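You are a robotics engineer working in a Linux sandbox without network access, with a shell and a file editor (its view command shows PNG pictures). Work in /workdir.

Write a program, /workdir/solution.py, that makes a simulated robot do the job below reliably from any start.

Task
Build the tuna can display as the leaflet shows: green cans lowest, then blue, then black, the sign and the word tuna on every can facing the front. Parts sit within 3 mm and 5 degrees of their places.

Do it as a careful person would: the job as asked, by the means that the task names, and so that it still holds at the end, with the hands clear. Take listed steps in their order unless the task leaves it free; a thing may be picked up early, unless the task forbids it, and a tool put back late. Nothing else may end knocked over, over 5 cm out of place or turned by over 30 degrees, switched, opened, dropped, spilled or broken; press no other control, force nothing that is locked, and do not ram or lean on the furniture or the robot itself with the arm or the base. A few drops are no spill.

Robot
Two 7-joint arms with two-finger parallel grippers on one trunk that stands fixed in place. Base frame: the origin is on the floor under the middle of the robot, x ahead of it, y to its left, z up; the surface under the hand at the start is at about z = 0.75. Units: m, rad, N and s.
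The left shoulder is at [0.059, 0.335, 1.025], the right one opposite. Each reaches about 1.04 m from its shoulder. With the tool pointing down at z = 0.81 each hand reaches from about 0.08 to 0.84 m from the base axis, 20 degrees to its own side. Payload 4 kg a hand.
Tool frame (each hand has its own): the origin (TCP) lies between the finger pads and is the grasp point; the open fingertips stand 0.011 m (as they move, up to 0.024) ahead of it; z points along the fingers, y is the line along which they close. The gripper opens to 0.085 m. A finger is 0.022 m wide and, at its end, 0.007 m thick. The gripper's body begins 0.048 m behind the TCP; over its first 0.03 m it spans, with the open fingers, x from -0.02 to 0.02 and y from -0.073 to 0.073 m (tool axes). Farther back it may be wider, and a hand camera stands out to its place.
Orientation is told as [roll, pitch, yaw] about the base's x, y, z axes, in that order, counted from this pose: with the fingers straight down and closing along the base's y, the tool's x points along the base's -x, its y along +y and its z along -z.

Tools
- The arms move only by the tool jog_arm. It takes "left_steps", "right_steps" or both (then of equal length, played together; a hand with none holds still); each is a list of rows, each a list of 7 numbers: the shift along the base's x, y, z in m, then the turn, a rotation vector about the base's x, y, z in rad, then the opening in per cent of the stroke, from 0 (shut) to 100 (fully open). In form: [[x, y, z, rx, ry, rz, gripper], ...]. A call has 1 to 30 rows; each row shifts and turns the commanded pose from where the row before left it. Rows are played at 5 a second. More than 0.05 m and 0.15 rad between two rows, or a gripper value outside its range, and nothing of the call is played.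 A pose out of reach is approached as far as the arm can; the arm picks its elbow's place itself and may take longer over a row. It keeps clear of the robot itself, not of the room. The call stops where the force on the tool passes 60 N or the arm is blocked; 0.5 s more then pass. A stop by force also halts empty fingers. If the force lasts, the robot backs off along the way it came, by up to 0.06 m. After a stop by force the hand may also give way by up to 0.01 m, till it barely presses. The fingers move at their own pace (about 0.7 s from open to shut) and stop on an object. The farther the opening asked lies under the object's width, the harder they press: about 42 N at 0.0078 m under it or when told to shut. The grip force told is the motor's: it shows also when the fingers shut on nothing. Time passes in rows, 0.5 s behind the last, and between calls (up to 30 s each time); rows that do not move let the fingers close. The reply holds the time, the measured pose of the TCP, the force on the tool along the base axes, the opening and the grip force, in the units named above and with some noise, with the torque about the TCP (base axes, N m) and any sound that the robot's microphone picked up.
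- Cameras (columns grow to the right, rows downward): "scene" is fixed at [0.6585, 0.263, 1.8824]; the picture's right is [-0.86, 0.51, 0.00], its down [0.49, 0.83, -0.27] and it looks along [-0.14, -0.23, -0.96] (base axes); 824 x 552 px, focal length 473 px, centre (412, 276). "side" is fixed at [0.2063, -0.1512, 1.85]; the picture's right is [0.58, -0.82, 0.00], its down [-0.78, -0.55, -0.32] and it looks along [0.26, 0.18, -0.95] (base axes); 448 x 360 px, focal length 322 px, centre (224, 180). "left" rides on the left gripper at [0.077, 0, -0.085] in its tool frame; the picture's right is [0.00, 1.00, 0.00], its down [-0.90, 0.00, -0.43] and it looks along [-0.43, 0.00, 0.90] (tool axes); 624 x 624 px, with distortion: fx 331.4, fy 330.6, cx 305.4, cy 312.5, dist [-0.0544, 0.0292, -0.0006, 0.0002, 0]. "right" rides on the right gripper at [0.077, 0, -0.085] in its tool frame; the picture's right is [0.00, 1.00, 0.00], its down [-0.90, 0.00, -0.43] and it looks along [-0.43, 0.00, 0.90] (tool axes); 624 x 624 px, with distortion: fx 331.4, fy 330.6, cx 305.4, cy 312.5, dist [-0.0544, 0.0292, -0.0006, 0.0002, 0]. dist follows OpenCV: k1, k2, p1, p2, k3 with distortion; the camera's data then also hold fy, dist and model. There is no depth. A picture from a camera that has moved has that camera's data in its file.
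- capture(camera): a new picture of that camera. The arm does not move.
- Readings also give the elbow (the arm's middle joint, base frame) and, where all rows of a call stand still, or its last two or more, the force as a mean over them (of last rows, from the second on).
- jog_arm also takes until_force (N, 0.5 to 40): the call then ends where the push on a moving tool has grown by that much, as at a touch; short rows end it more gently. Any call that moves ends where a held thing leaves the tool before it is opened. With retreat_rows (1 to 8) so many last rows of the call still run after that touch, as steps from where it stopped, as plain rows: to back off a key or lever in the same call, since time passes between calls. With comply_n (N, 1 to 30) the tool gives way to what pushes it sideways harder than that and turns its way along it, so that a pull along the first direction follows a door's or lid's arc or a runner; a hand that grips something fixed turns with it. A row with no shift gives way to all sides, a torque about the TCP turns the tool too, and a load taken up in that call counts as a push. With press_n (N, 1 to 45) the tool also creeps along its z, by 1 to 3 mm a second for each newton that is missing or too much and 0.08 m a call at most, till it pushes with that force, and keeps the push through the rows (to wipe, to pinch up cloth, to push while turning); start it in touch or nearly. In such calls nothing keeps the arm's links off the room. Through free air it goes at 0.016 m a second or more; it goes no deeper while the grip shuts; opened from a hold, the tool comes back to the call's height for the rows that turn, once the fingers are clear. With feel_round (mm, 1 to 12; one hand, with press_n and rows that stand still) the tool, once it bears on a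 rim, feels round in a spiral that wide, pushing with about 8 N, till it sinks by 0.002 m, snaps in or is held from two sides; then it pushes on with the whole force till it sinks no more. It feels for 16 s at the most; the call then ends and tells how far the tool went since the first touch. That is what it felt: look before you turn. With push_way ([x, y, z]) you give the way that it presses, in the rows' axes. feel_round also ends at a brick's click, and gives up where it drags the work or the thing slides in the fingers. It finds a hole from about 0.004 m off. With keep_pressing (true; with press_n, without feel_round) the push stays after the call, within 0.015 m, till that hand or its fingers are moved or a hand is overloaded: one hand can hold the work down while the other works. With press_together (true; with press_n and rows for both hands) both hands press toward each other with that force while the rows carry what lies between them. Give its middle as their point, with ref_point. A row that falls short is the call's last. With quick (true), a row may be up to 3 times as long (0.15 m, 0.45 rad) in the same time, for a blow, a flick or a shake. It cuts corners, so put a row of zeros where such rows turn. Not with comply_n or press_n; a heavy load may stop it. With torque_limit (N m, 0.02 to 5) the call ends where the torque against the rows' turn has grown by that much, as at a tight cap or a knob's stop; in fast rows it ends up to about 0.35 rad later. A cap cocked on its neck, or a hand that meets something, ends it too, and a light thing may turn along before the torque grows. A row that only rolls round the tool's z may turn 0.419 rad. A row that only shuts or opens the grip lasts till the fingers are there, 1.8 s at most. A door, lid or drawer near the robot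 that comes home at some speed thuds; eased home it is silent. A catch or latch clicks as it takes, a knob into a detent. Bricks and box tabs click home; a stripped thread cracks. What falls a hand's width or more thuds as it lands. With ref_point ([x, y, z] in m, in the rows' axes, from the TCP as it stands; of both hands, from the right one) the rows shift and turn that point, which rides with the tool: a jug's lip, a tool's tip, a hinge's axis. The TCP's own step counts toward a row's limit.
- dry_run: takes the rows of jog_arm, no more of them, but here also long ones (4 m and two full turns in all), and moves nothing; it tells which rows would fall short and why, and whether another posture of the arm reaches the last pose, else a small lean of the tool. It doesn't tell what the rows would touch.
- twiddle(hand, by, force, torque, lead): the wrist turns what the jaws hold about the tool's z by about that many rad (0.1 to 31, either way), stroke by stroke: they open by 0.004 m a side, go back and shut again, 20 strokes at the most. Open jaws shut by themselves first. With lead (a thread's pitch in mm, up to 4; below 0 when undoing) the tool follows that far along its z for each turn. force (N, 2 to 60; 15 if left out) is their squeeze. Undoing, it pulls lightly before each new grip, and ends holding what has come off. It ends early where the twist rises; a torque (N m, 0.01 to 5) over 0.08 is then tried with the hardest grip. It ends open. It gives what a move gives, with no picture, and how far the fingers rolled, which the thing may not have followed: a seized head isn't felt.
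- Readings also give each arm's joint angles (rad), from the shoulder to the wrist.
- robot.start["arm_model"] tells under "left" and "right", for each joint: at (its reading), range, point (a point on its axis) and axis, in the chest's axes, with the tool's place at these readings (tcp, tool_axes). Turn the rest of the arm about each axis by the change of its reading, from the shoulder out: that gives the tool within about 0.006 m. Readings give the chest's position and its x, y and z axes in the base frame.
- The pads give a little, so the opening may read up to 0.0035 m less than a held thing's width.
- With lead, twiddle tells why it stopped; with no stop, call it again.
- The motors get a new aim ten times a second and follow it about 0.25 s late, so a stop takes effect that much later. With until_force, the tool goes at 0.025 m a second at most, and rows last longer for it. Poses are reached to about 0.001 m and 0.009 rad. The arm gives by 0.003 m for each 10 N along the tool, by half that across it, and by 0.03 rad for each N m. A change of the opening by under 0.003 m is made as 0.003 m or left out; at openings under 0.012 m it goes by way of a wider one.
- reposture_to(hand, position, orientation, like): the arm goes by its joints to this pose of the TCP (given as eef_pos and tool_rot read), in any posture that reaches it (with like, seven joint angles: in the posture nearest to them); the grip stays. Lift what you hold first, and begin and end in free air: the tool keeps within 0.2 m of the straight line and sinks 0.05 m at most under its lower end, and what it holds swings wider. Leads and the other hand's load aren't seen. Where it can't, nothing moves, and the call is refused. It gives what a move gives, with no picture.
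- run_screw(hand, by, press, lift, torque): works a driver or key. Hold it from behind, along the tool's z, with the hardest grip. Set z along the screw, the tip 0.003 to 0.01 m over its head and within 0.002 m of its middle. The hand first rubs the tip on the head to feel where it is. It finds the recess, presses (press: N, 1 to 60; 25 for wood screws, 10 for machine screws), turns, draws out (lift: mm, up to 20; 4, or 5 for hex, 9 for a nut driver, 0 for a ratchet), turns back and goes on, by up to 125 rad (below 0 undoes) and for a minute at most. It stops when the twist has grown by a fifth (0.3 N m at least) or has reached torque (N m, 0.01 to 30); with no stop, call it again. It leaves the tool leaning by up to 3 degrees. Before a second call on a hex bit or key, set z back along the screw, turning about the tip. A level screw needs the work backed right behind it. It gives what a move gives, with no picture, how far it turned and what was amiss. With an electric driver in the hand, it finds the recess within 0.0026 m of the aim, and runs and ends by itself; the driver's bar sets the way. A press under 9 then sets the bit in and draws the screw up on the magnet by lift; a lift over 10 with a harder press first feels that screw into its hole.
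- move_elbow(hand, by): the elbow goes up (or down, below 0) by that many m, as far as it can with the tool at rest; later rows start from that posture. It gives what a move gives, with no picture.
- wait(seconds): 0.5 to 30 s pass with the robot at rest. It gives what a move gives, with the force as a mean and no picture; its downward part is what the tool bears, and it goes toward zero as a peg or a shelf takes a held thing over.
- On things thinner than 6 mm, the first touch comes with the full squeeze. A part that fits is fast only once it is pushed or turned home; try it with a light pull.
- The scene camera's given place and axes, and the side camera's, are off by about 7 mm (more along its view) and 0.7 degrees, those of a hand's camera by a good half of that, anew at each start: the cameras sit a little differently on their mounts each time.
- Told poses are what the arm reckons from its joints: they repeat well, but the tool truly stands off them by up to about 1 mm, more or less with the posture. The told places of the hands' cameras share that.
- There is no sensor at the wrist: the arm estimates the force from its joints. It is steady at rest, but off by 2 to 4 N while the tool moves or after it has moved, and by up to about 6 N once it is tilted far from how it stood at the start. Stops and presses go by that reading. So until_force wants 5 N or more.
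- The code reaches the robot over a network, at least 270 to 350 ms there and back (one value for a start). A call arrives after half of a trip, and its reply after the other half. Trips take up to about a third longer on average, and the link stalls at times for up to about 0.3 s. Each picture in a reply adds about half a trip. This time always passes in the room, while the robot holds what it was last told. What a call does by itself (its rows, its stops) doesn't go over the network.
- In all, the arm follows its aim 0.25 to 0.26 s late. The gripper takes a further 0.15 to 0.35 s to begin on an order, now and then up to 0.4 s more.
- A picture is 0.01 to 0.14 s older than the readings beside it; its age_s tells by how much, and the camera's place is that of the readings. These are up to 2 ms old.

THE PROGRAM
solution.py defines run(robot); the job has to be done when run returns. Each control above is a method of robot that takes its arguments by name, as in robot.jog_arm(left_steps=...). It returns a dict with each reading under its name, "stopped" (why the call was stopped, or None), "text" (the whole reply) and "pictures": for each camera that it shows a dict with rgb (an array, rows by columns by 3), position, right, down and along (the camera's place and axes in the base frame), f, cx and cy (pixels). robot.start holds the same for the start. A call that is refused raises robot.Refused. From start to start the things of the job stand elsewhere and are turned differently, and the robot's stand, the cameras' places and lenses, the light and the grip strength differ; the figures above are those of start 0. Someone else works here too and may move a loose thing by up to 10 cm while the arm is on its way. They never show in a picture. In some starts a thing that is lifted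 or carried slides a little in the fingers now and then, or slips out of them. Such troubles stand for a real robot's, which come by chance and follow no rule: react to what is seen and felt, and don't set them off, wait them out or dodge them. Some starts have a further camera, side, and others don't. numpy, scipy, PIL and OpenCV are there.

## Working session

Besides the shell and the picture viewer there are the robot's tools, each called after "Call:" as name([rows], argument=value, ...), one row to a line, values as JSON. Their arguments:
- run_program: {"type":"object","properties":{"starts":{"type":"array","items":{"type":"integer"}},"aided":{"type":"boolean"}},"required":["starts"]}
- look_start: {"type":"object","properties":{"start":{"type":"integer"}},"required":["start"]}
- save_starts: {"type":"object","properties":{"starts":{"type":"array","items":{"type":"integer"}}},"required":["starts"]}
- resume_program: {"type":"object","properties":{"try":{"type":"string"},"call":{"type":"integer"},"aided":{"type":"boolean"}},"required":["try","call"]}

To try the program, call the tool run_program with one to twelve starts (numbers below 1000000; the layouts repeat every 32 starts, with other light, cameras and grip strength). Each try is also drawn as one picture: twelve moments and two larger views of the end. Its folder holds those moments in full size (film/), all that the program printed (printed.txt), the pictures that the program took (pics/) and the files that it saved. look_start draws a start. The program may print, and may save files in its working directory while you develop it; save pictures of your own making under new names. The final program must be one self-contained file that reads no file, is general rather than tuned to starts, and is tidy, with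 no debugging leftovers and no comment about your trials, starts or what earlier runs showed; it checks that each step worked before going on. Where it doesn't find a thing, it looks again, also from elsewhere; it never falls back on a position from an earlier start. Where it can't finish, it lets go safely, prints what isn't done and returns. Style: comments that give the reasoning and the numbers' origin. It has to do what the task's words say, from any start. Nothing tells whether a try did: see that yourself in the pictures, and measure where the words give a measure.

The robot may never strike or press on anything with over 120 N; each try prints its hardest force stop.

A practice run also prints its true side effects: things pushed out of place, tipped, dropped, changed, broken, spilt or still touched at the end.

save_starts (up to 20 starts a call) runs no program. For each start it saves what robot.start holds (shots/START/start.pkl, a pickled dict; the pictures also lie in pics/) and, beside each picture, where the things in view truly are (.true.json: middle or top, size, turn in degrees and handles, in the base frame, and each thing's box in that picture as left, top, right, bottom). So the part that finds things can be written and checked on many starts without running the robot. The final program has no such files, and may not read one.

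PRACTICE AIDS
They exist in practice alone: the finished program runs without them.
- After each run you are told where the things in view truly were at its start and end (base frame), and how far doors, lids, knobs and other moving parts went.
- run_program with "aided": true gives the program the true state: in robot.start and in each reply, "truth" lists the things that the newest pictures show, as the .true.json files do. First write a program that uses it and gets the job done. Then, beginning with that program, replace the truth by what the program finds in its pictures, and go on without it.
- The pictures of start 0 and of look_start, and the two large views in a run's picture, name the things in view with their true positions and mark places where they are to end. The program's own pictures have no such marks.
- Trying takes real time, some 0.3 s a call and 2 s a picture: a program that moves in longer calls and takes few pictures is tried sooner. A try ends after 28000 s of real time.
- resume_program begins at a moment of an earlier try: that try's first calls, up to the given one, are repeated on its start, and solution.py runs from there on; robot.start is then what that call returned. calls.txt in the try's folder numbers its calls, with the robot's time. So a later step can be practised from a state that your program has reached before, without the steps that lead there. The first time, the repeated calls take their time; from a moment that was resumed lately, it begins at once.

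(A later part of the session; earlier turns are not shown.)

View /workdir/dev/m.png

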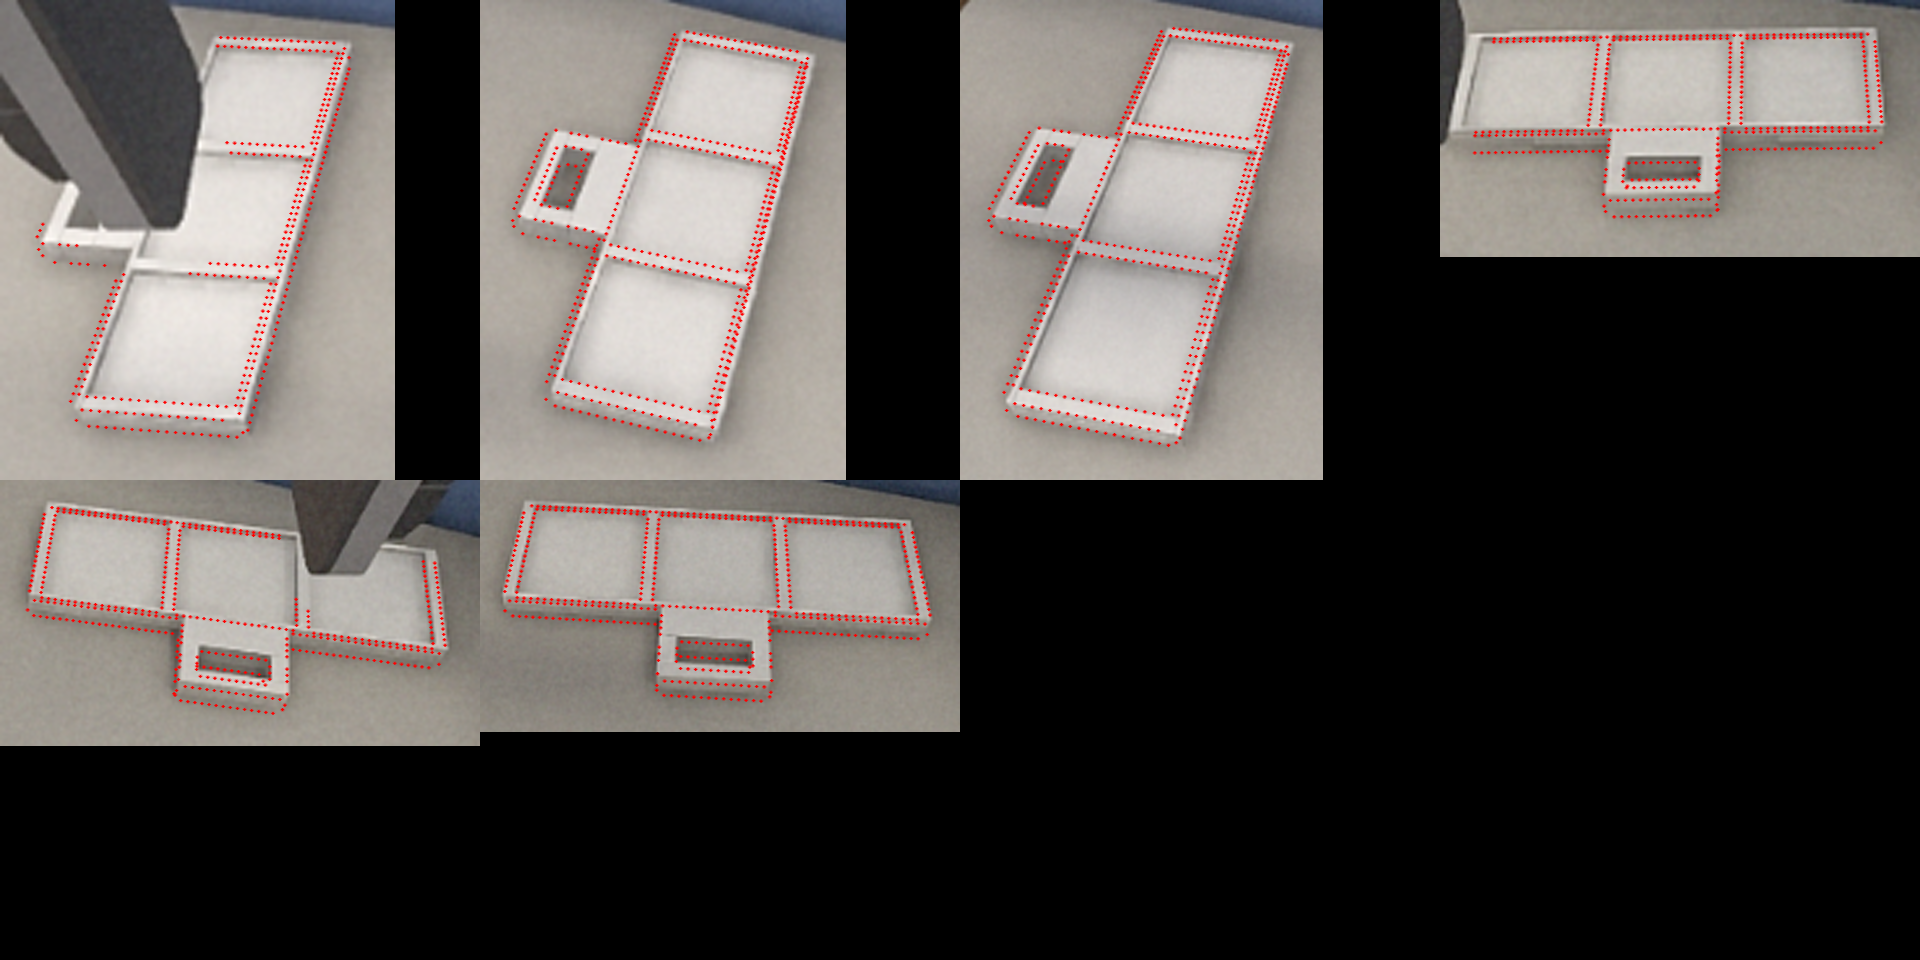

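```bash
cd /workdir && ls && ls dev src runs && wc -l src/*.py
```

```text
dev
pics
runs
shots
solution.py
src
start0
dev:
ba.py
build.py
cal.pkl
cans.pkl
dv.py
emu.py
exp3.py
explib.py
fake.out
fake.py
gfit.py
hook.py
m.png
m1.png
m2.png
m3.png
m4.png
mont.py
pfit.py
rect.py
t.py
t1.py
t2.py
t3.py
t4.py
t5.py
t6.py
tr.py
trace.py
tsurvey.py

runs:
002_start0
003_start0
004_start1
004_start10
004_start12
004_start13
004_start4
004_start9
005_start0
006_start0
007_start0
008_start0
009_start0
010_start0
011_start0

src:
a_geo.py
b_vision.py
c_find.py
d_arm.py
e_plan.py
f_job.py
  390 src/a_geo.py
  259 src/b_vision.py
  182 src/c_find.py
  129 src/d_arm.py
  229 src/e_plan.py
  370 src/f_job.py
 1559 total
```

```bash
cd /workdir && cat src/a_geo.py src/b_vision.py
```

```text
"""Builds the tuna can display: post, green cans, long shelf, blue cans, short shelf,
black cans, sign, in the leaflet's order.

The fits leave less than a millimetre of play, so both hand cameras are calibrated first.
Every part is found by fitting the edges of its shape to pictures: on the table, again in
the fingers together with its place, and a last time after it has been let go. A part that
cannot go to its place with one grip is first set down nearer and turned.

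Poses are 4 x 4 matrices in the base frame, in metres; angles are in degrees. A part's own
x points to its back, y to the left and z up, so at yaw 0 it faces the robot.
"""
import functools
import itertools
from dataclasses import dataclass, replace

import cv2
import numpy as np
from scipy import fft, ndimage, optimize
from scipy.spatial.transform import Rotation

MM = 0.001


# ---------------------------------------------------------------------------- poses

def shift(x=0.0, y=0.0, z=0.0):
    pose = np.eye(4)
    pose[:3, 3] = x, y, z
    return pose


def rotate(vector):
    """The pose for a rotation vector in rad."""
    pose = np.eye(4)
    pose[:3, :3] = cv2.Rodrigues(np.array(vector, float))[0]
    return pose


def turn(axis, degrees):
    return rotate(np.eye(3)["xyz".index(axis)] * np.radians(degrees))


def inv(pose):
    return np.linalg.inv(pose)


def apply(pose, points):
    return np.asarray(points) @ pose[:3, :3].T + pose[:3, 3]


def origin(pose):
    return pose[:3, 3].copy()


def wrap(degrees):
    return (degrees + 180.0) % 360.0 - 180.0


def yaw_of(pose):
    return np.degrees(np.arctan2(-pose[0, 1], pose[1, 1]))


def tilt_of(pose):
    return np.degrees(np.arccos(np.clip(pose[2, 2], -1, 1)))


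def rotation_between(a, b):
    return Rotation.from_matrix(b[:3, :3] @ a[:3, :3].T).as_rotvec()


def distance(a, b):
    return np.linalg.norm(origin(a) - origin(b))


def angle(a, b):
    return np.degrees(np.linalg.norm(rotation_between(a, b)))


def unit(vectors):
    return vectors / (np.linalg.norm(vectors, axis=-1, keepdims=True) + 1e-12)


def tool_pose(x, y, z, yaw=0.0, lean=0.0, roll=0.0):
    """Fingers down. Yaw 0 has the camera toward the robot; the hand leans to the camera's side."""
    down = np.diag([-1.0, 1.0, -1.0, 1.0])
    return shift(x, y, z) @ turn("z", yaw) @ turn("y", -lean) @ turn("x", roll) @ down


def line(a, b, step=0.03, level=False, laps=0):
    """Poses from a to b, one for each row of jog_arm. The spin about the tool's own axis (or,
    to keep a load level, about the vertical) is kept apart from the rest of the rotation, so
    that whole laps can be added to it: the wrist may have to go the long way round."""
    axis = np.array([0.0, 0.0, -1.0]) if level else a[:3, 2]
    *vector, scalar = Rotation.from_rotvec(rotation_between(a, b)).as_quat()
    spin = 2 * np.arctan2(axis @ vector, scalar) + 2 * np.pi * laps
    rest = rotation_between(a, rotate(-spin * axis) @ b)
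    swept = abs(spin) + np.linalg.norm(rest)
    rows = int(np.ceil(max(distance(a, b) / step, swept / 0.14, 1)))  # a row may turn 0.15 rad
    poses = []
    for s in np.arange(1, rows + 1) / rows:
        ahead = s * spin if level else spin
        pose = rotate(ahead * axis) @ rotate(s * rest) @ rotate((s * spin - ahead) * axis) @ a
        pose[:3, 3] = (1 - s) * origin(a) + s * origin(b)
        poses.append(pose)
    return poses


# ---------------------------------------------------------------------------- shapes

class Boxes:
    """A solid made of boxes (x0, x1, y0, y1, z0, z1), given in mm."""

    def __init__(self, *boxes, spacing=3):
        corners = np.sort(np.array(boxes, float).reshape(-1, 3, 2), axis=2) * MM
        self.low, self.high = corners[..., 0], corners[..., 1]
        self.spacing = spacing * MM
        low, high = self.low.min(axis=0), self.high.max(axis=0)
        self.ball = (low + high) / 2, np.linalg.norm(high - low) / 2

    def distance(self, points):
        beyond = np.maximum(self.low[:, None] - points, points - self.high[:, None])
        outside = np.linalg.norm(np.maximum(beyond, 0), axis=2)
        return (outside + np.minimum(beyond.max(axis=2), 0)).min(axis=0)

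    def hides(self, points, eye, grow):
        """For each point, whether the solid, grown by that much, is in the way to the eye."""
        ray = eye - points + 1e-12
        a = (self.low[:, None] - grow - points) / ray
        b = (self.high[:, None] + grow - points) / ray
        enter, leave = np.minimum(a, b).max(axis=2), np.maximum(a, b).min(axis=2)
        return (np.maximum(enter, 0) < np.minimum(leave, 1)).any(axis=0)

    def skin(self):
        """Points on the surface, closer together than the thinnest part is thick."""
        points = []
        for low, high in zip(self.low, self.high):
            ticks = [np.linspace(a, b, int((b - a) / 0.009) + 2) for a, b in zip(low, high)]
            grid = np.stack(np.meshgrid(*ticks), axis=-1).reshape(-1, 3)
            points.append(grid[((grid == low) | (grid == high)).any(axis=1)])
        return np.concatenate(points)

    def ridges(self):
        """Points on the convex edges, the edges' directions, and their two faces' normals."""
        rows = []
        for (low, high), along in itertools.product(zip(self.low, self.high), range(3)):
            i, j = (along + 1) % 3, (along + 2) % 3
            count = int((high[along] - low[along]) / self.spacing)
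            for si, sj in itertools.product((-1, 1), repeat=2):
                a, b = si * np.eye(3)[i], sj * np.eye(3)[j]
                for s in np.arange(1, count) / max(count, 1):
                    point = np.where(a + b > 0, high, low)
                    point[along] += s * (high[along] - low[along])
                    rows.append((point, np.eye(3)[along], a, b))
        points, ways, a, b = np.array(rows).transpose(1, 0, 2)
        free = np.all([self.distance(points + 0.2 * MM * probe) > 0
                       for probe in (a + b, a - b, b - a)], axis=0)
        return points[free], ways[free], a[free], b[free]

    def ridges_seen(self, eye):
        points, _, a, b = self.ridges
        seen = ~self.hides(points + 0.05 * MM * (a + b), eye, 0)
        return [values[seen] for values in self.ridges]

    def edges(self, eye):
        """The edge points that the eye sees, and the edges' directions."""
        return self.ridges_seen(eye)[:2]


class Cylinder:
    """A solid round the z axis, given in mm."""

    def __init__(self, radius, bottom, top):
        self.radius, self.bottom, self.top = radius * MM, bottom * MM, top * MM
        self.ball = np.array([0, 0, bottom + top]) * MM / 2, np.hypot(radius, (top - bottom) / 2) * MM

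    def distance(self, points):
        side = np.hypot(points[:, 0], points[:, 1]) - self.radius
        ends = np.maximum(self.bottom - points[:, 2], points[:, 2] - self.top)
        return (np.hypot(np.maximum(side, 0), np.maximum(ends, 0))
                + np.minimum(np.maximum(side, ends), 0))

    def hides(self, points, eye, grow):
        ray = eye - points + 1e-12
        a, b = (ray[:, :2] ** 2).sum(axis=1), (ray * points)[:, :2].sum(axis=1)
        c = (points[:, :2] ** 2).sum(axis=1) - (self.radius + grow) ** 2
        root = np.sqrt(np.maximum(b * b - a * c, 0))
        ends = (np.array([[self.bottom - grow], [self.top + grow]]) - points[:, 2]) / ray[:, 2]
        enter = np.maximum((-b - root) / a, ends.min(axis=0))
        leave = np.minimum((-b + root) / a, ends.max(axis=0))
        return np.maximum(enter, 0) < np.minimum(leave, 1)

    def wall(self, radians, heights):
        radians, heights = np.broadcast_arrays(radians, heights)
        return np.stack([self.radius * np.cos(radians), self.radius * np.sin(radians), heights], -1)

    def skin(self):
        heights = np.linspace(self.bottom, self.top, int((self.top - self.bottom) / 0.02) + 2)
        return self.wall(np.radians(np.arange(0, 360, 15)), heights[:, None]).reshape(-1, 3)


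@dataclass(eq=False)
class Thing:
    kind: str
    shape: object
    pose: np.ndarray

    def at(self, pose):
        return replace(self, pose=pose)

    def hides(self, points, eye, grow=1.5 * MM):
        back = inv(self.pose)
        return self.shape.hides(apply(back, points), apply(back, eye), grow)

    @property
    def skin(self):
        return apply(self.pose, self.shape.skin)

    @property
    def middle(self):
        return apply(self.pose, self.shape.ball[0])


def clearance(points, things, margins=0.0, enough=0.06):
    """The smallest gap between the things and the points, each grown by its margin."""
    gap, margins = enough, np.broadcast_to(margins, len(points))
    for thing in things:
        local = (points - thing.pose[:3, 3]) @ thing.pose[:3, :3]
        centre, radius = thing.shape.ball
        offsets = local - centre
        near = np.einsum("ij,ij->i", offsets, offsets) < (radius + max(gap, 0) + margins) ** 2
        if near.any():
            gap = min(gap, (thing.shape.distance(local[near]) - margins[near]).min())
    return gap


# ---------------------------------------------------------------------------- the kit
# Sizes in mm, measured in calibrated close-up pictures.

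PITCH = 60           # from pocket to pocket
POCKET = 54.7        # inner width, for cans of 53
RIM = 4              # height of the pockets' rims
ROW_X = -52.3        # the pockets' middle, from the post
PLATE, SOCKET_TOP, SHELF_FLOOR, CAN_HEIGHT, POST_LENGTH = 14, 44, 7, 38, 164
SIGN_SOCKET = 18     # how far the sign goes down over the post
LABEL = Cylinder(25.65, 2, 34)  # a can's wall lies 1 mm inside its rims


class Can(Cylinder):
    def edges(self, eye):
        """The far half of the lid's rim, the lid's two rings, and the label's outline. The rest
        of the bare metal mirrors the room, so its edges come and go."""
        facing = np.arctan2(eye[1], eye[0])
        half = np.arccos(min(LABEL.radius / np.hypot(eye[0], eye[1]), 1))
        ring = np.radians(np.arange(-177, 180, 6))
        far, near = ring[abs(ring) > half], ring[abs(ring) < half - 0.15]
        arcs = [(far, 25.1, 37.2), (ring[::2], 18.5, 35.7), (ring[::3], 11.5, 35.7),
                (near[::2], 25.65, 35.3), (near[1::2], 25.65, 33.9), (near, 25.65, 2.2)]
        points = [Cylinder(radius, 0, 0).wall(facing + arc, z * MM) for arc, radius, z in arcs]
        ways = [unit(np.cross([0, 0, 1], p)) for p in points]
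        points[0] += MM * unit(np.cross(ways[0], eye - points[0]))  # the rim is a bead 2 mm thick
        if half > 0.5:
            points += [LABEL.wall(facing + side, np.linspace(4, 32, 11) * MM) for side in (-half, half)]
            ways += [np.tile([0.0, 0.0, 1.0], (22, 1))]
        return np.concatenate(points), np.concatenate(ways)


class Post(Boxes):
    def edges(self, eye):
        """It is so dark that only its outline shows: the edges with nothing of it behind them."""
        points, ways = super().edges(eye)
        outline = ~self.hides(points, 2 * points - eye, -0.05 * MM)
        return points[outline], ways[outline]


class Base(Boxes):
    def edges(self, eye):
        """The plate is rounded off by 2 mm, and its foot merges with its shadow: it has a sharp
        edge only where the line of sight grazes its top or a corner."""
        points, ways, a, b = self.ridges_seen(eye)
        on_a, on_b = (((eye - points) * normal).sum(axis=1, keepdims=True) for normal in (a, b))
        plate = points[:, 2] < (PLATE + 0.1) * MM
        sharp = ~plate | ((on_a * on_b < 0)[:, 0] & (points[:, 2] > 0))
        inset = 2 * MM * plate[:, None] * (a + b - unit(abs(on_b) * a + abs(on_a) * b))
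        return (points - inset)[sharp], ways[sharp]


def pocket_rims(count, floor):
    front, back, top = ROW_X - POCKET / 2, ROW_X + POCKET / 2, floor + RIM
    middles = (np.arange(count) - (count - 1) / 2) * PITCH
    end = middles[-1] + POCKET / 2 + PITCH - POCKET
    boxes = [(front - 2, front, -end, end, floor, top), (back, back + 2, -end, end, floor, top)]
    return boxes + [(front, back, a, b, floor, top)
                    for a, b in zip([-end, *(middles + POCKET / 2)], [*(middles - POCKET / 2), end])]


def collar(front, side, bottom, top):
    """The four walls round a hole that leaves the post, 12 by 30, a play of 0.6 all round."""
    return [(front, -6.6, -side, side, bottom, top), (6.6, 13, -side, side, bottom, top),
            (-6.6, 6.6, -side, -15.6, bottom, top), (-6.6, 6.6, 15.6, side, bottom, top)]


def shelf(count):
    rims = pocket_rims(count, SHELF_FLOOR)
    front, back, end = rims[0][0], rims[1][1], rims[0][3]
    return Boxes((front, back, -end, end, 0, SHELF_FLOOR), *rims,
                 *collar(back, 23, 0, SHELF_FLOOR + RIM))


# The base, the shelves and the sign have their origin on the post's axis, at their foot.
CAN = Can(26.5, 0, CAN_HEIGHT)
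FLIPPED_CAN = shift(z=CAN_HEIGHT * MM) @ turn("x", 180)
CANS = ("green can", "blue can", "black can")
SHAPES = {
    "base": Base((-92.2, 23.6, -135, 135, 0, PLATE), *pocket_rims(4, PLATE),
                 *collar(-12.5, 23.7, PLATE, SOCKET_TOP)),
    "post": Post((-6, 6, -15, 15, -80, 80), (-4, 4, -13, 13, -82, 82), spacing=2),  # chamfered ends
    "long shelf": shelf(3),
    "short shelf": shelf(2),
    "sign": Boxes((-12, 12, -65, 65, 0, 50)),
    **dict.fromkeys(CANS, CAN),
}


def part(kind, pose):
    return Thing(kind, SHAPES[kind], pose)


# The bench has its origin on its back edge, behind the leaflet's middle. Walls run along that
# edge and the right one. The leaflet leans back by 30 degrees; SHEET is its face, from the foot.
TABLE_Z = 0.75
BENCH = Boxes((-415, 0, -603, 583, -25, 0), spacing=12)
SHEET = shift(-0.196, 0, 0.005) @ turn("y", -60)
SHEET_WIDTH, SHEET_HEIGHT = 0.42, 0.30
LEAFLET = Boxes((0, 300, -210, 210, -270, 0))
WALLS = Boxes((0, 500, -1000, 2000, -750, 2000), (-2000, 500, -1000, -603, -750, 2000))


# ---------------------------------------------------------------------------- the hand

def tip_ahead(opening):
    """How far the fingertips stand ahead of the TCP. They swing on links 57 mm long, which
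    gives the 11 mm (open) to 24 mm (shut) of the gripper's description."""
    return np.sqrt(0.0572 ** 2 - (opening / 2 - 0.005) ** 2) - 0.0322


@functools.lru_cache(maxsize=None)
def hand_pieces(opening_mm):
    """The hand in its tool frame, in mm, as measured in pictures from the other hand."""
    pad, tip = opening_mm / 2, tip_ahead(opening_mm * MM) / MM

    def link(y0, z0, y1, z1, half_width):
        pose = shift(0, y0 * MM, z0 * MM) @ turn("x", np.degrees(np.arctan2(z1 - z0, y1 - y0)))
        return Boxes((-half_width, half_width, 0, np.hypot(y1 - y0, z1 - z0), -6, 6)), pose

    finger = [(Boxes((-11, 11, pad, pad + 7, tip - 38, tip),
                     (-9, 9, pad + 7, pad + 12, tip - 42, tip - 5),
                     (-14, 14, pad + 5, pad + 28, tip - 53, tip - 40)), np.eye(4)),
              link(pad + 9, tip - 40, 13, -75, 20),
              link(pad + 24, tip - 41, 59, tip - 98, 14)]
    pieces = [(shape, turn("z", side) @ pose) for side in (0, 180) for shape, pose in finger]
    body = Boxes((-16, 16, -22, 22, -60, -47),       # palm
                 (-18, 18, -55, 55, -100, -60),
                 (-56, -30, -18, 18, -118, -80),     # box opposite the camera
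                 (35, 72, -46, 46, -166, -134))      # housing at the wrist
    pieces += [(body, np.eye(4)), (Cylinder(39, -240, -98), np.eye(4)),
               (Cylinder(52, -355, -240), np.eye(4))]
    return [Thing("hand", shape, pose) for shape, pose in pieces]


# The hand camera in the tool frame, as described; its case is a 26 mm cube behind the lens.
CAMERA_MOUNT = shift(0.0767, 0, -0.0843) @ turn("z", 90) @ turn("x", -25.5)
CAMERA_CASE = Thing("hand", Boxes((-13, 13, -13, 13, -27, 0)), CAMERA_MOUNT)
FULL_OPENING = 0.085


@functools.lru_cache(maxsize=None)
def hand_skin(opening_mm):
    """Points on the hand, and a margin for each: 1 mm at the fingertips, 15 mm at the wrist."""
    points = np.concatenate([piece.skin for piece in hand_pieces(opening_mm) + [CAMERA_CASE]])
    return points, MM + 0.04 * (tip_ahead(opening_mm * MM) - points[:, 2])


def hand_clearance(tool, opening, things, enough=0.02):
    points, margins = hand_skin(round(opening / MM))
    return clearance(apply(tool, points), things, margins, enough)


from a_geo import *  # DEV
# ---------------------------------------------------------------------------- pictures

class View:
    """A picture from a hand camera, with the camera's pose set right by its mount error."""

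    def __init__(self, picture, opening, mount_error):
        self.rgb = np.asarray(picture["rgb"], np.float32)
        self.focal = np.array([picture["f"], picture.get("fy", picture["f"])])
        self.centre = np.array([picture["cx"], picture["cy"]])
        self.distortion = picture.get("dist", np.zeros(5))
        axes = np.array([picture["right"], picture["down"], picture["along"]]).T
        self.told = shift(*picture["position"])
        self.told[:3, :3] = Rotation.from_matrix(axes).as_matrix()
        self.pose = self.told @ mount_error
        self.tool = self.told @ inv(CAMERA_MOUNT)
        self.hand = [p.at(self.tool @ p.pose) for p in hand_pieces(round(opening / MM))]

    @property
    def eye(self):
        return origin(self.pose)

    def would_see(self, tool, points, others):
        """Which points this camera would see with the tool at another pose."""
        back = self.tool @ inv(tool)
        return self.sees(apply(back, points), [other.at(back @ other.pose) for other in others], 3 * MM)

    def project(self, points):
        local = apply(inv(self.pose), points)
        depth = np.maximum(local[..., 2], 1e-3)
        x, y = np.clip(local[..., 0] / depth, -9, 9), np.clip(local[..., 1] / depth, -9, 9)
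        k1, k2, p1, p2, k3 = self.distortion
        r2 = x * x + y * y
        radial = 1 + r2 * (k1 + r2 * (k2 + r2 * k3))
        bent = np.stack([x * radial + 2 * p1 * x * y + p2 * (r2 + 2 * x * x),
                         y * radial + 2 * p2 * x * y + p1 * (r2 + 2 * y * y)], axis=-1)
        return bent * self.focal + self.centre

    def sees(self, points, others=(), grow=1.5 * MM):
        """Which points are in the picture and hidden neither by the hand nor by the others."""
        flat = np.reshape(points, (-1, 3))
        pixels = self.project(flat)
        seen = ((pixels > 5) & (pixels < np.array(self.rgb.shape[1::-1]) - 6)).all(axis=1)
        for thing in (*self.hand, *others):
            seen[seen] = ~thing.hides(flat[seen], self.eye, grow)
        return seen.reshape(np.shape(points)[:-1])

    def sample(self, pixels):
        grid = np.asarray(pixels, np.float32).reshape(len(pixels), -1, 2)
        colours = cv2.remap(self.rgb, grid, None, cv2.INTER_LINEAR, borderMode=cv2.BORDER_REPLICATE)
        return colours.reshape(*np.shape(pixels)[:-1], 3)

    def colours(self, points):
        return self.sample(self.project(points))

    def flatten(self, grid, others=(), grow=3 * MM):
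        """The picture laid onto a grid of points, and where that is valid."""
        seen = self.sees(grid[::4, ::4], others, grow).repeat(4, axis=0).repeat(4, axis=1)
        seen = ndimage.minimum_filter(seen[:grid.shape[0], :grid.shape[1]], 7)
        return self.colours(grid), seen


def plane_grid(pose, x_range, y_range, step):
    x, y = np.meshgrid(np.arange(*x_range, step), np.arange(*y_range, step), indexing="ij")
    return apply(pose, np.stack([x, y, 0 * x], axis=-1))


def small_move(values):
    return shift(*values[:3]) @ rotate(values[3:6])


def contrast(rgb):
    """A grey picture without its shading."""
    grey = cv2.GaussianBlur(rgb.mean(axis=2), None, 1.0)
    return np.clip(128 * grey / (cv2.GaussianBlur(grey, None, 12) + 1), 0, 255).astype(np.uint8)


def match_corners(a, b, valid, spacing):
    """Corners in the valid part of picture a, and where they are in picture b."""
    spots = cv2.goodFeaturesToTrack(a, 60, 0.05, spacing, mask=valid.astype(np.uint8), blockSize=7)
    if spots is None:
        return np.zeros((2, 0, 2))
    a, b = (np.where(ndimage.maximum_filter(valid, 25), flat, 128).astype(np.uint8) for flat in (a, b))
    flow = dict(winSize=(25, 25), maxLevel=3)
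    there = cv2.calcOpticalFlowPyrLK(a, b, spots, None, **flow)[0]
    back = cv2.calcOpticalFlowPyrLK(b, a, there, None, **flow)[0]
    good = np.linalg.norm(back - spots, axis=2)[:, 0] < 0.3
    return np.array([spots[good, 0], there[good, 0]], float)


def calibrate(views, sheet):
    """The camera's mount error, from several views of the leaflet, whose face is the xy plane
    of sheet. With the right error, all views put a printed corner at one spot of one plane.
    Also gives what scatter is left, in m."""
    step = 0.6 * MM
    grid = plane_grid(sheet, (0, SHEET_HEIGHT), (-SHEET_WIDTH / 2, SHEET_WIDTH / 2), step)
    flats = [view.flatten(grid, grow=8 * MM) for view in views]
    flats = [(contrast(rgb), ndimage.minimum_filter(seen, 25)) for rgb, seen in flats]

    def rays(view, spots):
        points = apply(sheet, np.c_[spots[:, ::-1] * step - [0, SHEET_WIDTH / 2], 0 * spots[:, 0]])
        return apply(inv(view.pose), points)

    pairs = []
    for (a, (flat_a, seen_a)), (b, (flat_b, seen_b)) in itertools.combinations(zip(views, flats), 2):
        here, there = match_corners(flat_a, flat_b, seen_a & seen_b, 16)
        if len(here) >= 5:
            pairs.append(((a, rays(a, here)), (b, rays(b, there))))
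    if len(pairs) < len(views):
        return np.eye(4), 1.0

    def misses(values):
        to_plane = inv(sheet @ small_move([0, 0, *values[6:], 0]))

        def hits(view, ways):
            camera = to_plane @ view.told @ small_move(values)
            ways = ways @ camera[:3, :3].T
            return camera[:2, 3] - ways[:, :2] * camera[2, 3] / ways[:, 2:]

        return np.concatenate([hits(*a) - hits(*b) for a, b in pairs]).ravel() / MM

    values = optimize.least_squares(misses, np.zeros(9), loss="soft_l1", x_scale=0.005).x
    result = optimize.least_squares(misses, values, loss="cauchy", f_scale=0.4, x_scale=0.005)
    return small_move(result.x), np.median(abs(result.fun)) * MM


# ---------------------------------------------------------------------------- fitting edges

FAINT_EDGE = 0.03    # change of brightness per pixel that counts half; grain gives about 0.01


def edge_profiles(thing, view, others, frame, reach):
    """For each edge point in view: how steeply the picture gets brighter across it, in steps of
    half a pixel up to reach, and by how many pixels each small move of frame shifts it."""
    points, ways = thing.shape.edges(apply(inv(thing.pose), view.eye))
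    points, ways = apply(thing.pose, points), ways @ thing.pose[:3, :3].T
    seen = view.sees(points, others)
    points, ways = points[seen], ways[seen]
    if not seen.any():
        return np.zeros((0, 4 * reach + 1)), np.zeros((0, 6))
    pixels = view.project(points)
    along = unit(view.project(points + 1e-4 * ways) - pixels)
    across = along[:, ::-1] * [1, -1]
    offsets = np.arange(-2 * reach - 6, 2 * reach + 7) / 2
    lines = pixels[:, None] + offsets[:, None] * across[:, None]
    profile = np.mean([view.sample(lines + s * along[:, None]) for s in range(-2, 3)], axis=0)
    slope = 2 * ndimage.gaussian_filter1d(profile, 1.6, axis=1, order=1)
    level = ndimage.uniform_filter1d(profile.mean(axis=2), 25, axis=1) + 20
    if reach <= 6:  # one level for the whole profile leaves its peaks exactly where they are
        level = level.mean(axis=1, keepdims=True)
    strength = np.copysign(np.sqrt((slope ** 2).mean(axis=2)) / level, slope.sum(axis=2))[:, 6:-6]
    axes = frame[:3, :3].T
    moves = [*axes, *(np.cross(axis, points - origin(frame)) for axis in axes)]
    shifts = [((view.project(points + 1e-5 * m) - pixels) * across).sum(axis=1) / 1e-5 for m in moves]
    return strength, np.stack(shifts, axis=1)


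def saturate(strength):
    return strength ** 2 / (strength ** 2 + FAINT_EDGE ** 2)


def all_profiles(thing, views, others, axes, reach):
    """Also gives a function that moves the thing along and about the axes, set at its middle."""
    frame = axes.copy()
    frame[:3, 3] = thing.middle
    slopes, shifts = zip(*(edge_profiles(thing, view, others, frame, reach) for view in views))
    return (np.concatenate(slopes), np.concatenate(shifts),
            lambda values: thing.at(frame @ small_move(values) @ inv(frame) @ thing.pose))


def try_poses(thing, views, others, axes, slide, twist):
    """Parallel edges lie only 2 to 5 mm apart, so all poses are tried, on ever finer grids."""
    span, coarseness = np.array([slide, slide, np.radians(twist)]), np.inf
    while coarseness > 2:
        _, shifts, _ = all_profiles(thing, views, others, axes, 1)
        if len(shifts) < 20:
            break
        sweep = abs(shifts[:, [0, 1, 5]]) * span
        reach = int(min(sweep.sum(axis=1).max(), 150)) + 2
        slopes, shifts, moved = all_profiles(thing, views, others, axes, reach)
        some = np.arange(0, len(shifts), 1 + len(shifts) // 700)
        counts = np.clip(np.ceil(np.percentile(sweep, 90, axis=0) / 1.5), 0, 9).astype(int)
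        coarseness = max((np.percentile(sweep, 90, axis=0) / np.maximum(counts, 1)).max(), 1)
        table = ndimage.maximum_filter1d(saturate(slopes[some]), int(coarseness) | 1, axis=1)
        table = ndimage.gaussian_filter1d(table, 0.6 * coarseness, axis=1)
        tries = np.array(list(itertools.product(
            *(np.arange(-n, n + 1) * s / max(n, 1) for n, s in zip(counts, span)))))
        places = (2 * (tries @ shifts[some][:, [0, 1, 5]].T + reach) + 0.5).astype(np.int16)
        scores = table[np.arange(len(some)), np.clip(places, 0, 4 * reach)].mean(axis=1)
        x, y, spin = tries[np.argmax(scores - 0.01 * ((tries / (span + 1e-9)) ** 2).sum(axis=1))]
        thing, span = moved([x, y, 0, 0, 0, spin]), span / 3
    return thing


def refine(thing, views, others, axes, twist, firm):
    """Robust least squares on the nearest peak of each profile. Blur lets bright things look
    larger and dark ones smaller, by about 0.2 pixels: that is a seventh unknown."""
    prior = 1 / np.array([0.005, 0.005, firm[0], *np.radians([firm[1], firm[1], max(twist, 0.01)]), 0.25])
    total = np.zeros(7)
    for allowed, reach in ((0.8 * MM, 10), (0.5 * MM, 6), (0.3 * MM, 4), (0.15 * MM, 4), (0.1 * MM, 4)):
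        slopes, shifts, moved = all_profiles(thing, views, others, axes, reach)
        if len(shifts) < 20:
            return thing, 0.0
        tolerance = np.hypot(0.6, allowed * np.linalg.norm(shifts[:, :3], axis=1))
        offsets = np.arange(1 - 2 * reach, 2 * reach) / 2
        left, here, right = abs(slopes[:, :-2]), abs(slopes[:, 1:-1]), abs(slopes[:, 2:])
        peaks = (here >= left) & (here > right)
        nearness = np.exp(-0.5 * (offsets / (1.5 * tolerance[:, None])) ** 2)
        best = np.argmax(peaks * np.minimum(here, 3 * FAINT_EDGE) * nearness, axis=1)
        left, here, right, peak, slope = (values[np.arange(len(best)), best]
                                          for values in (left, here, right, peaks, slopes[:, 1:-1]))
        shifts = np.c_[shifts, -np.sign(slope)]
        miss = (offsets[best] + 0.25 * peak * (right - left) / (2 * here - left - right + 1e-9)
                - shifts[:, 6] * (0.2 + total[6]))
        found = peak * saturate(here)
        # Neighbouring points share their errors, so that ten count as about one.
        weight = found / (1 + (miss / tolerance) ** 2) ** 2 / (10 * 0.5 ** 2)
        values = np.linalg.solve(shifts.T * weight @ shifts + np.diag(prior ** 2),
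                                 shifts.T @ (weight * miss) - prior ** 2 * total)
        total += values
        thing = moved(values)
    return thing, np.mean(found * (abs(miss) < 2 * tolerance))


def fit(thing, views, others=(), axes=np.eye(4), slide=8 * MM, twist=5.0, firm=(0.3 * MM, 0.1)):
    """Moves a thing till its edges lie on those in the pictures. It is searched for in the xy
    plane of axes (the table, or the finger pads) as far as slide and twist; it leaves that plane
    by about firm (m, degrees). Gives the thing and the share of its edges that were found."""
    near = refine(thing, views, others, axes, twist, firm)
    far = refine(try_poses(thing, views, others, axes, slide, twist), views, others, axes, twist, firm)
    return far if far[1] > near[1] + 0.03 else near


def track_label(can, before, guess, view):
    """Follows a can's print from the view before into a new one, where the can is near the guess.
    That tells its distance far better than its outline does. Gives the can, or None."""
    step, eye = 0.3 * MM, apply(inv(can.pose), before.eye)

    def wall(spots):
        radians = np.arctan2(eye[1], eye[0]) + (spots[..., 0] - 110) * step / LABEL.radius
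        return LABEL.wall(radians, spots[..., 1] * step)

    grid = wall(np.stack(np.meshgrid(np.arange(220), np.arange(126)), axis=-1))
    facing = (unit(eye - grid) * unit(grid * [1, 1, 0])).sum(axis=2)
    valid = (facing > 0.3) & (abs(grid[..., 2] - 18 * MM) < 12 * MM)
    known = contrast(before.colours(apply(can.pose, grid)))
    for _ in range(3):
        here, there = match_corners(known, contrast(view.colours(apply(guess.pose, grid))), valid, 6)
        if len(here) < 12:
            return None
        pixels = view.project(apply(guess.pose, wall(there)))
        result = optimize.least_squares(
            lambda values: (view.project(apply(guess.pose @ small_move(values), wall(here))) - pixels).ravel(),
            np.zeros(6), loss="cauchy", f_scale=0.3, x_scale=[MM] * 3 + [0.03] * 3)
        guess = guess.at(guess.pose @ small_move(result.x))
    track_label.info = len(here), np.median(abs(result.fun))  # DEV
    return guess if np.median(abs(result.fun)) < 0.4 else None
```

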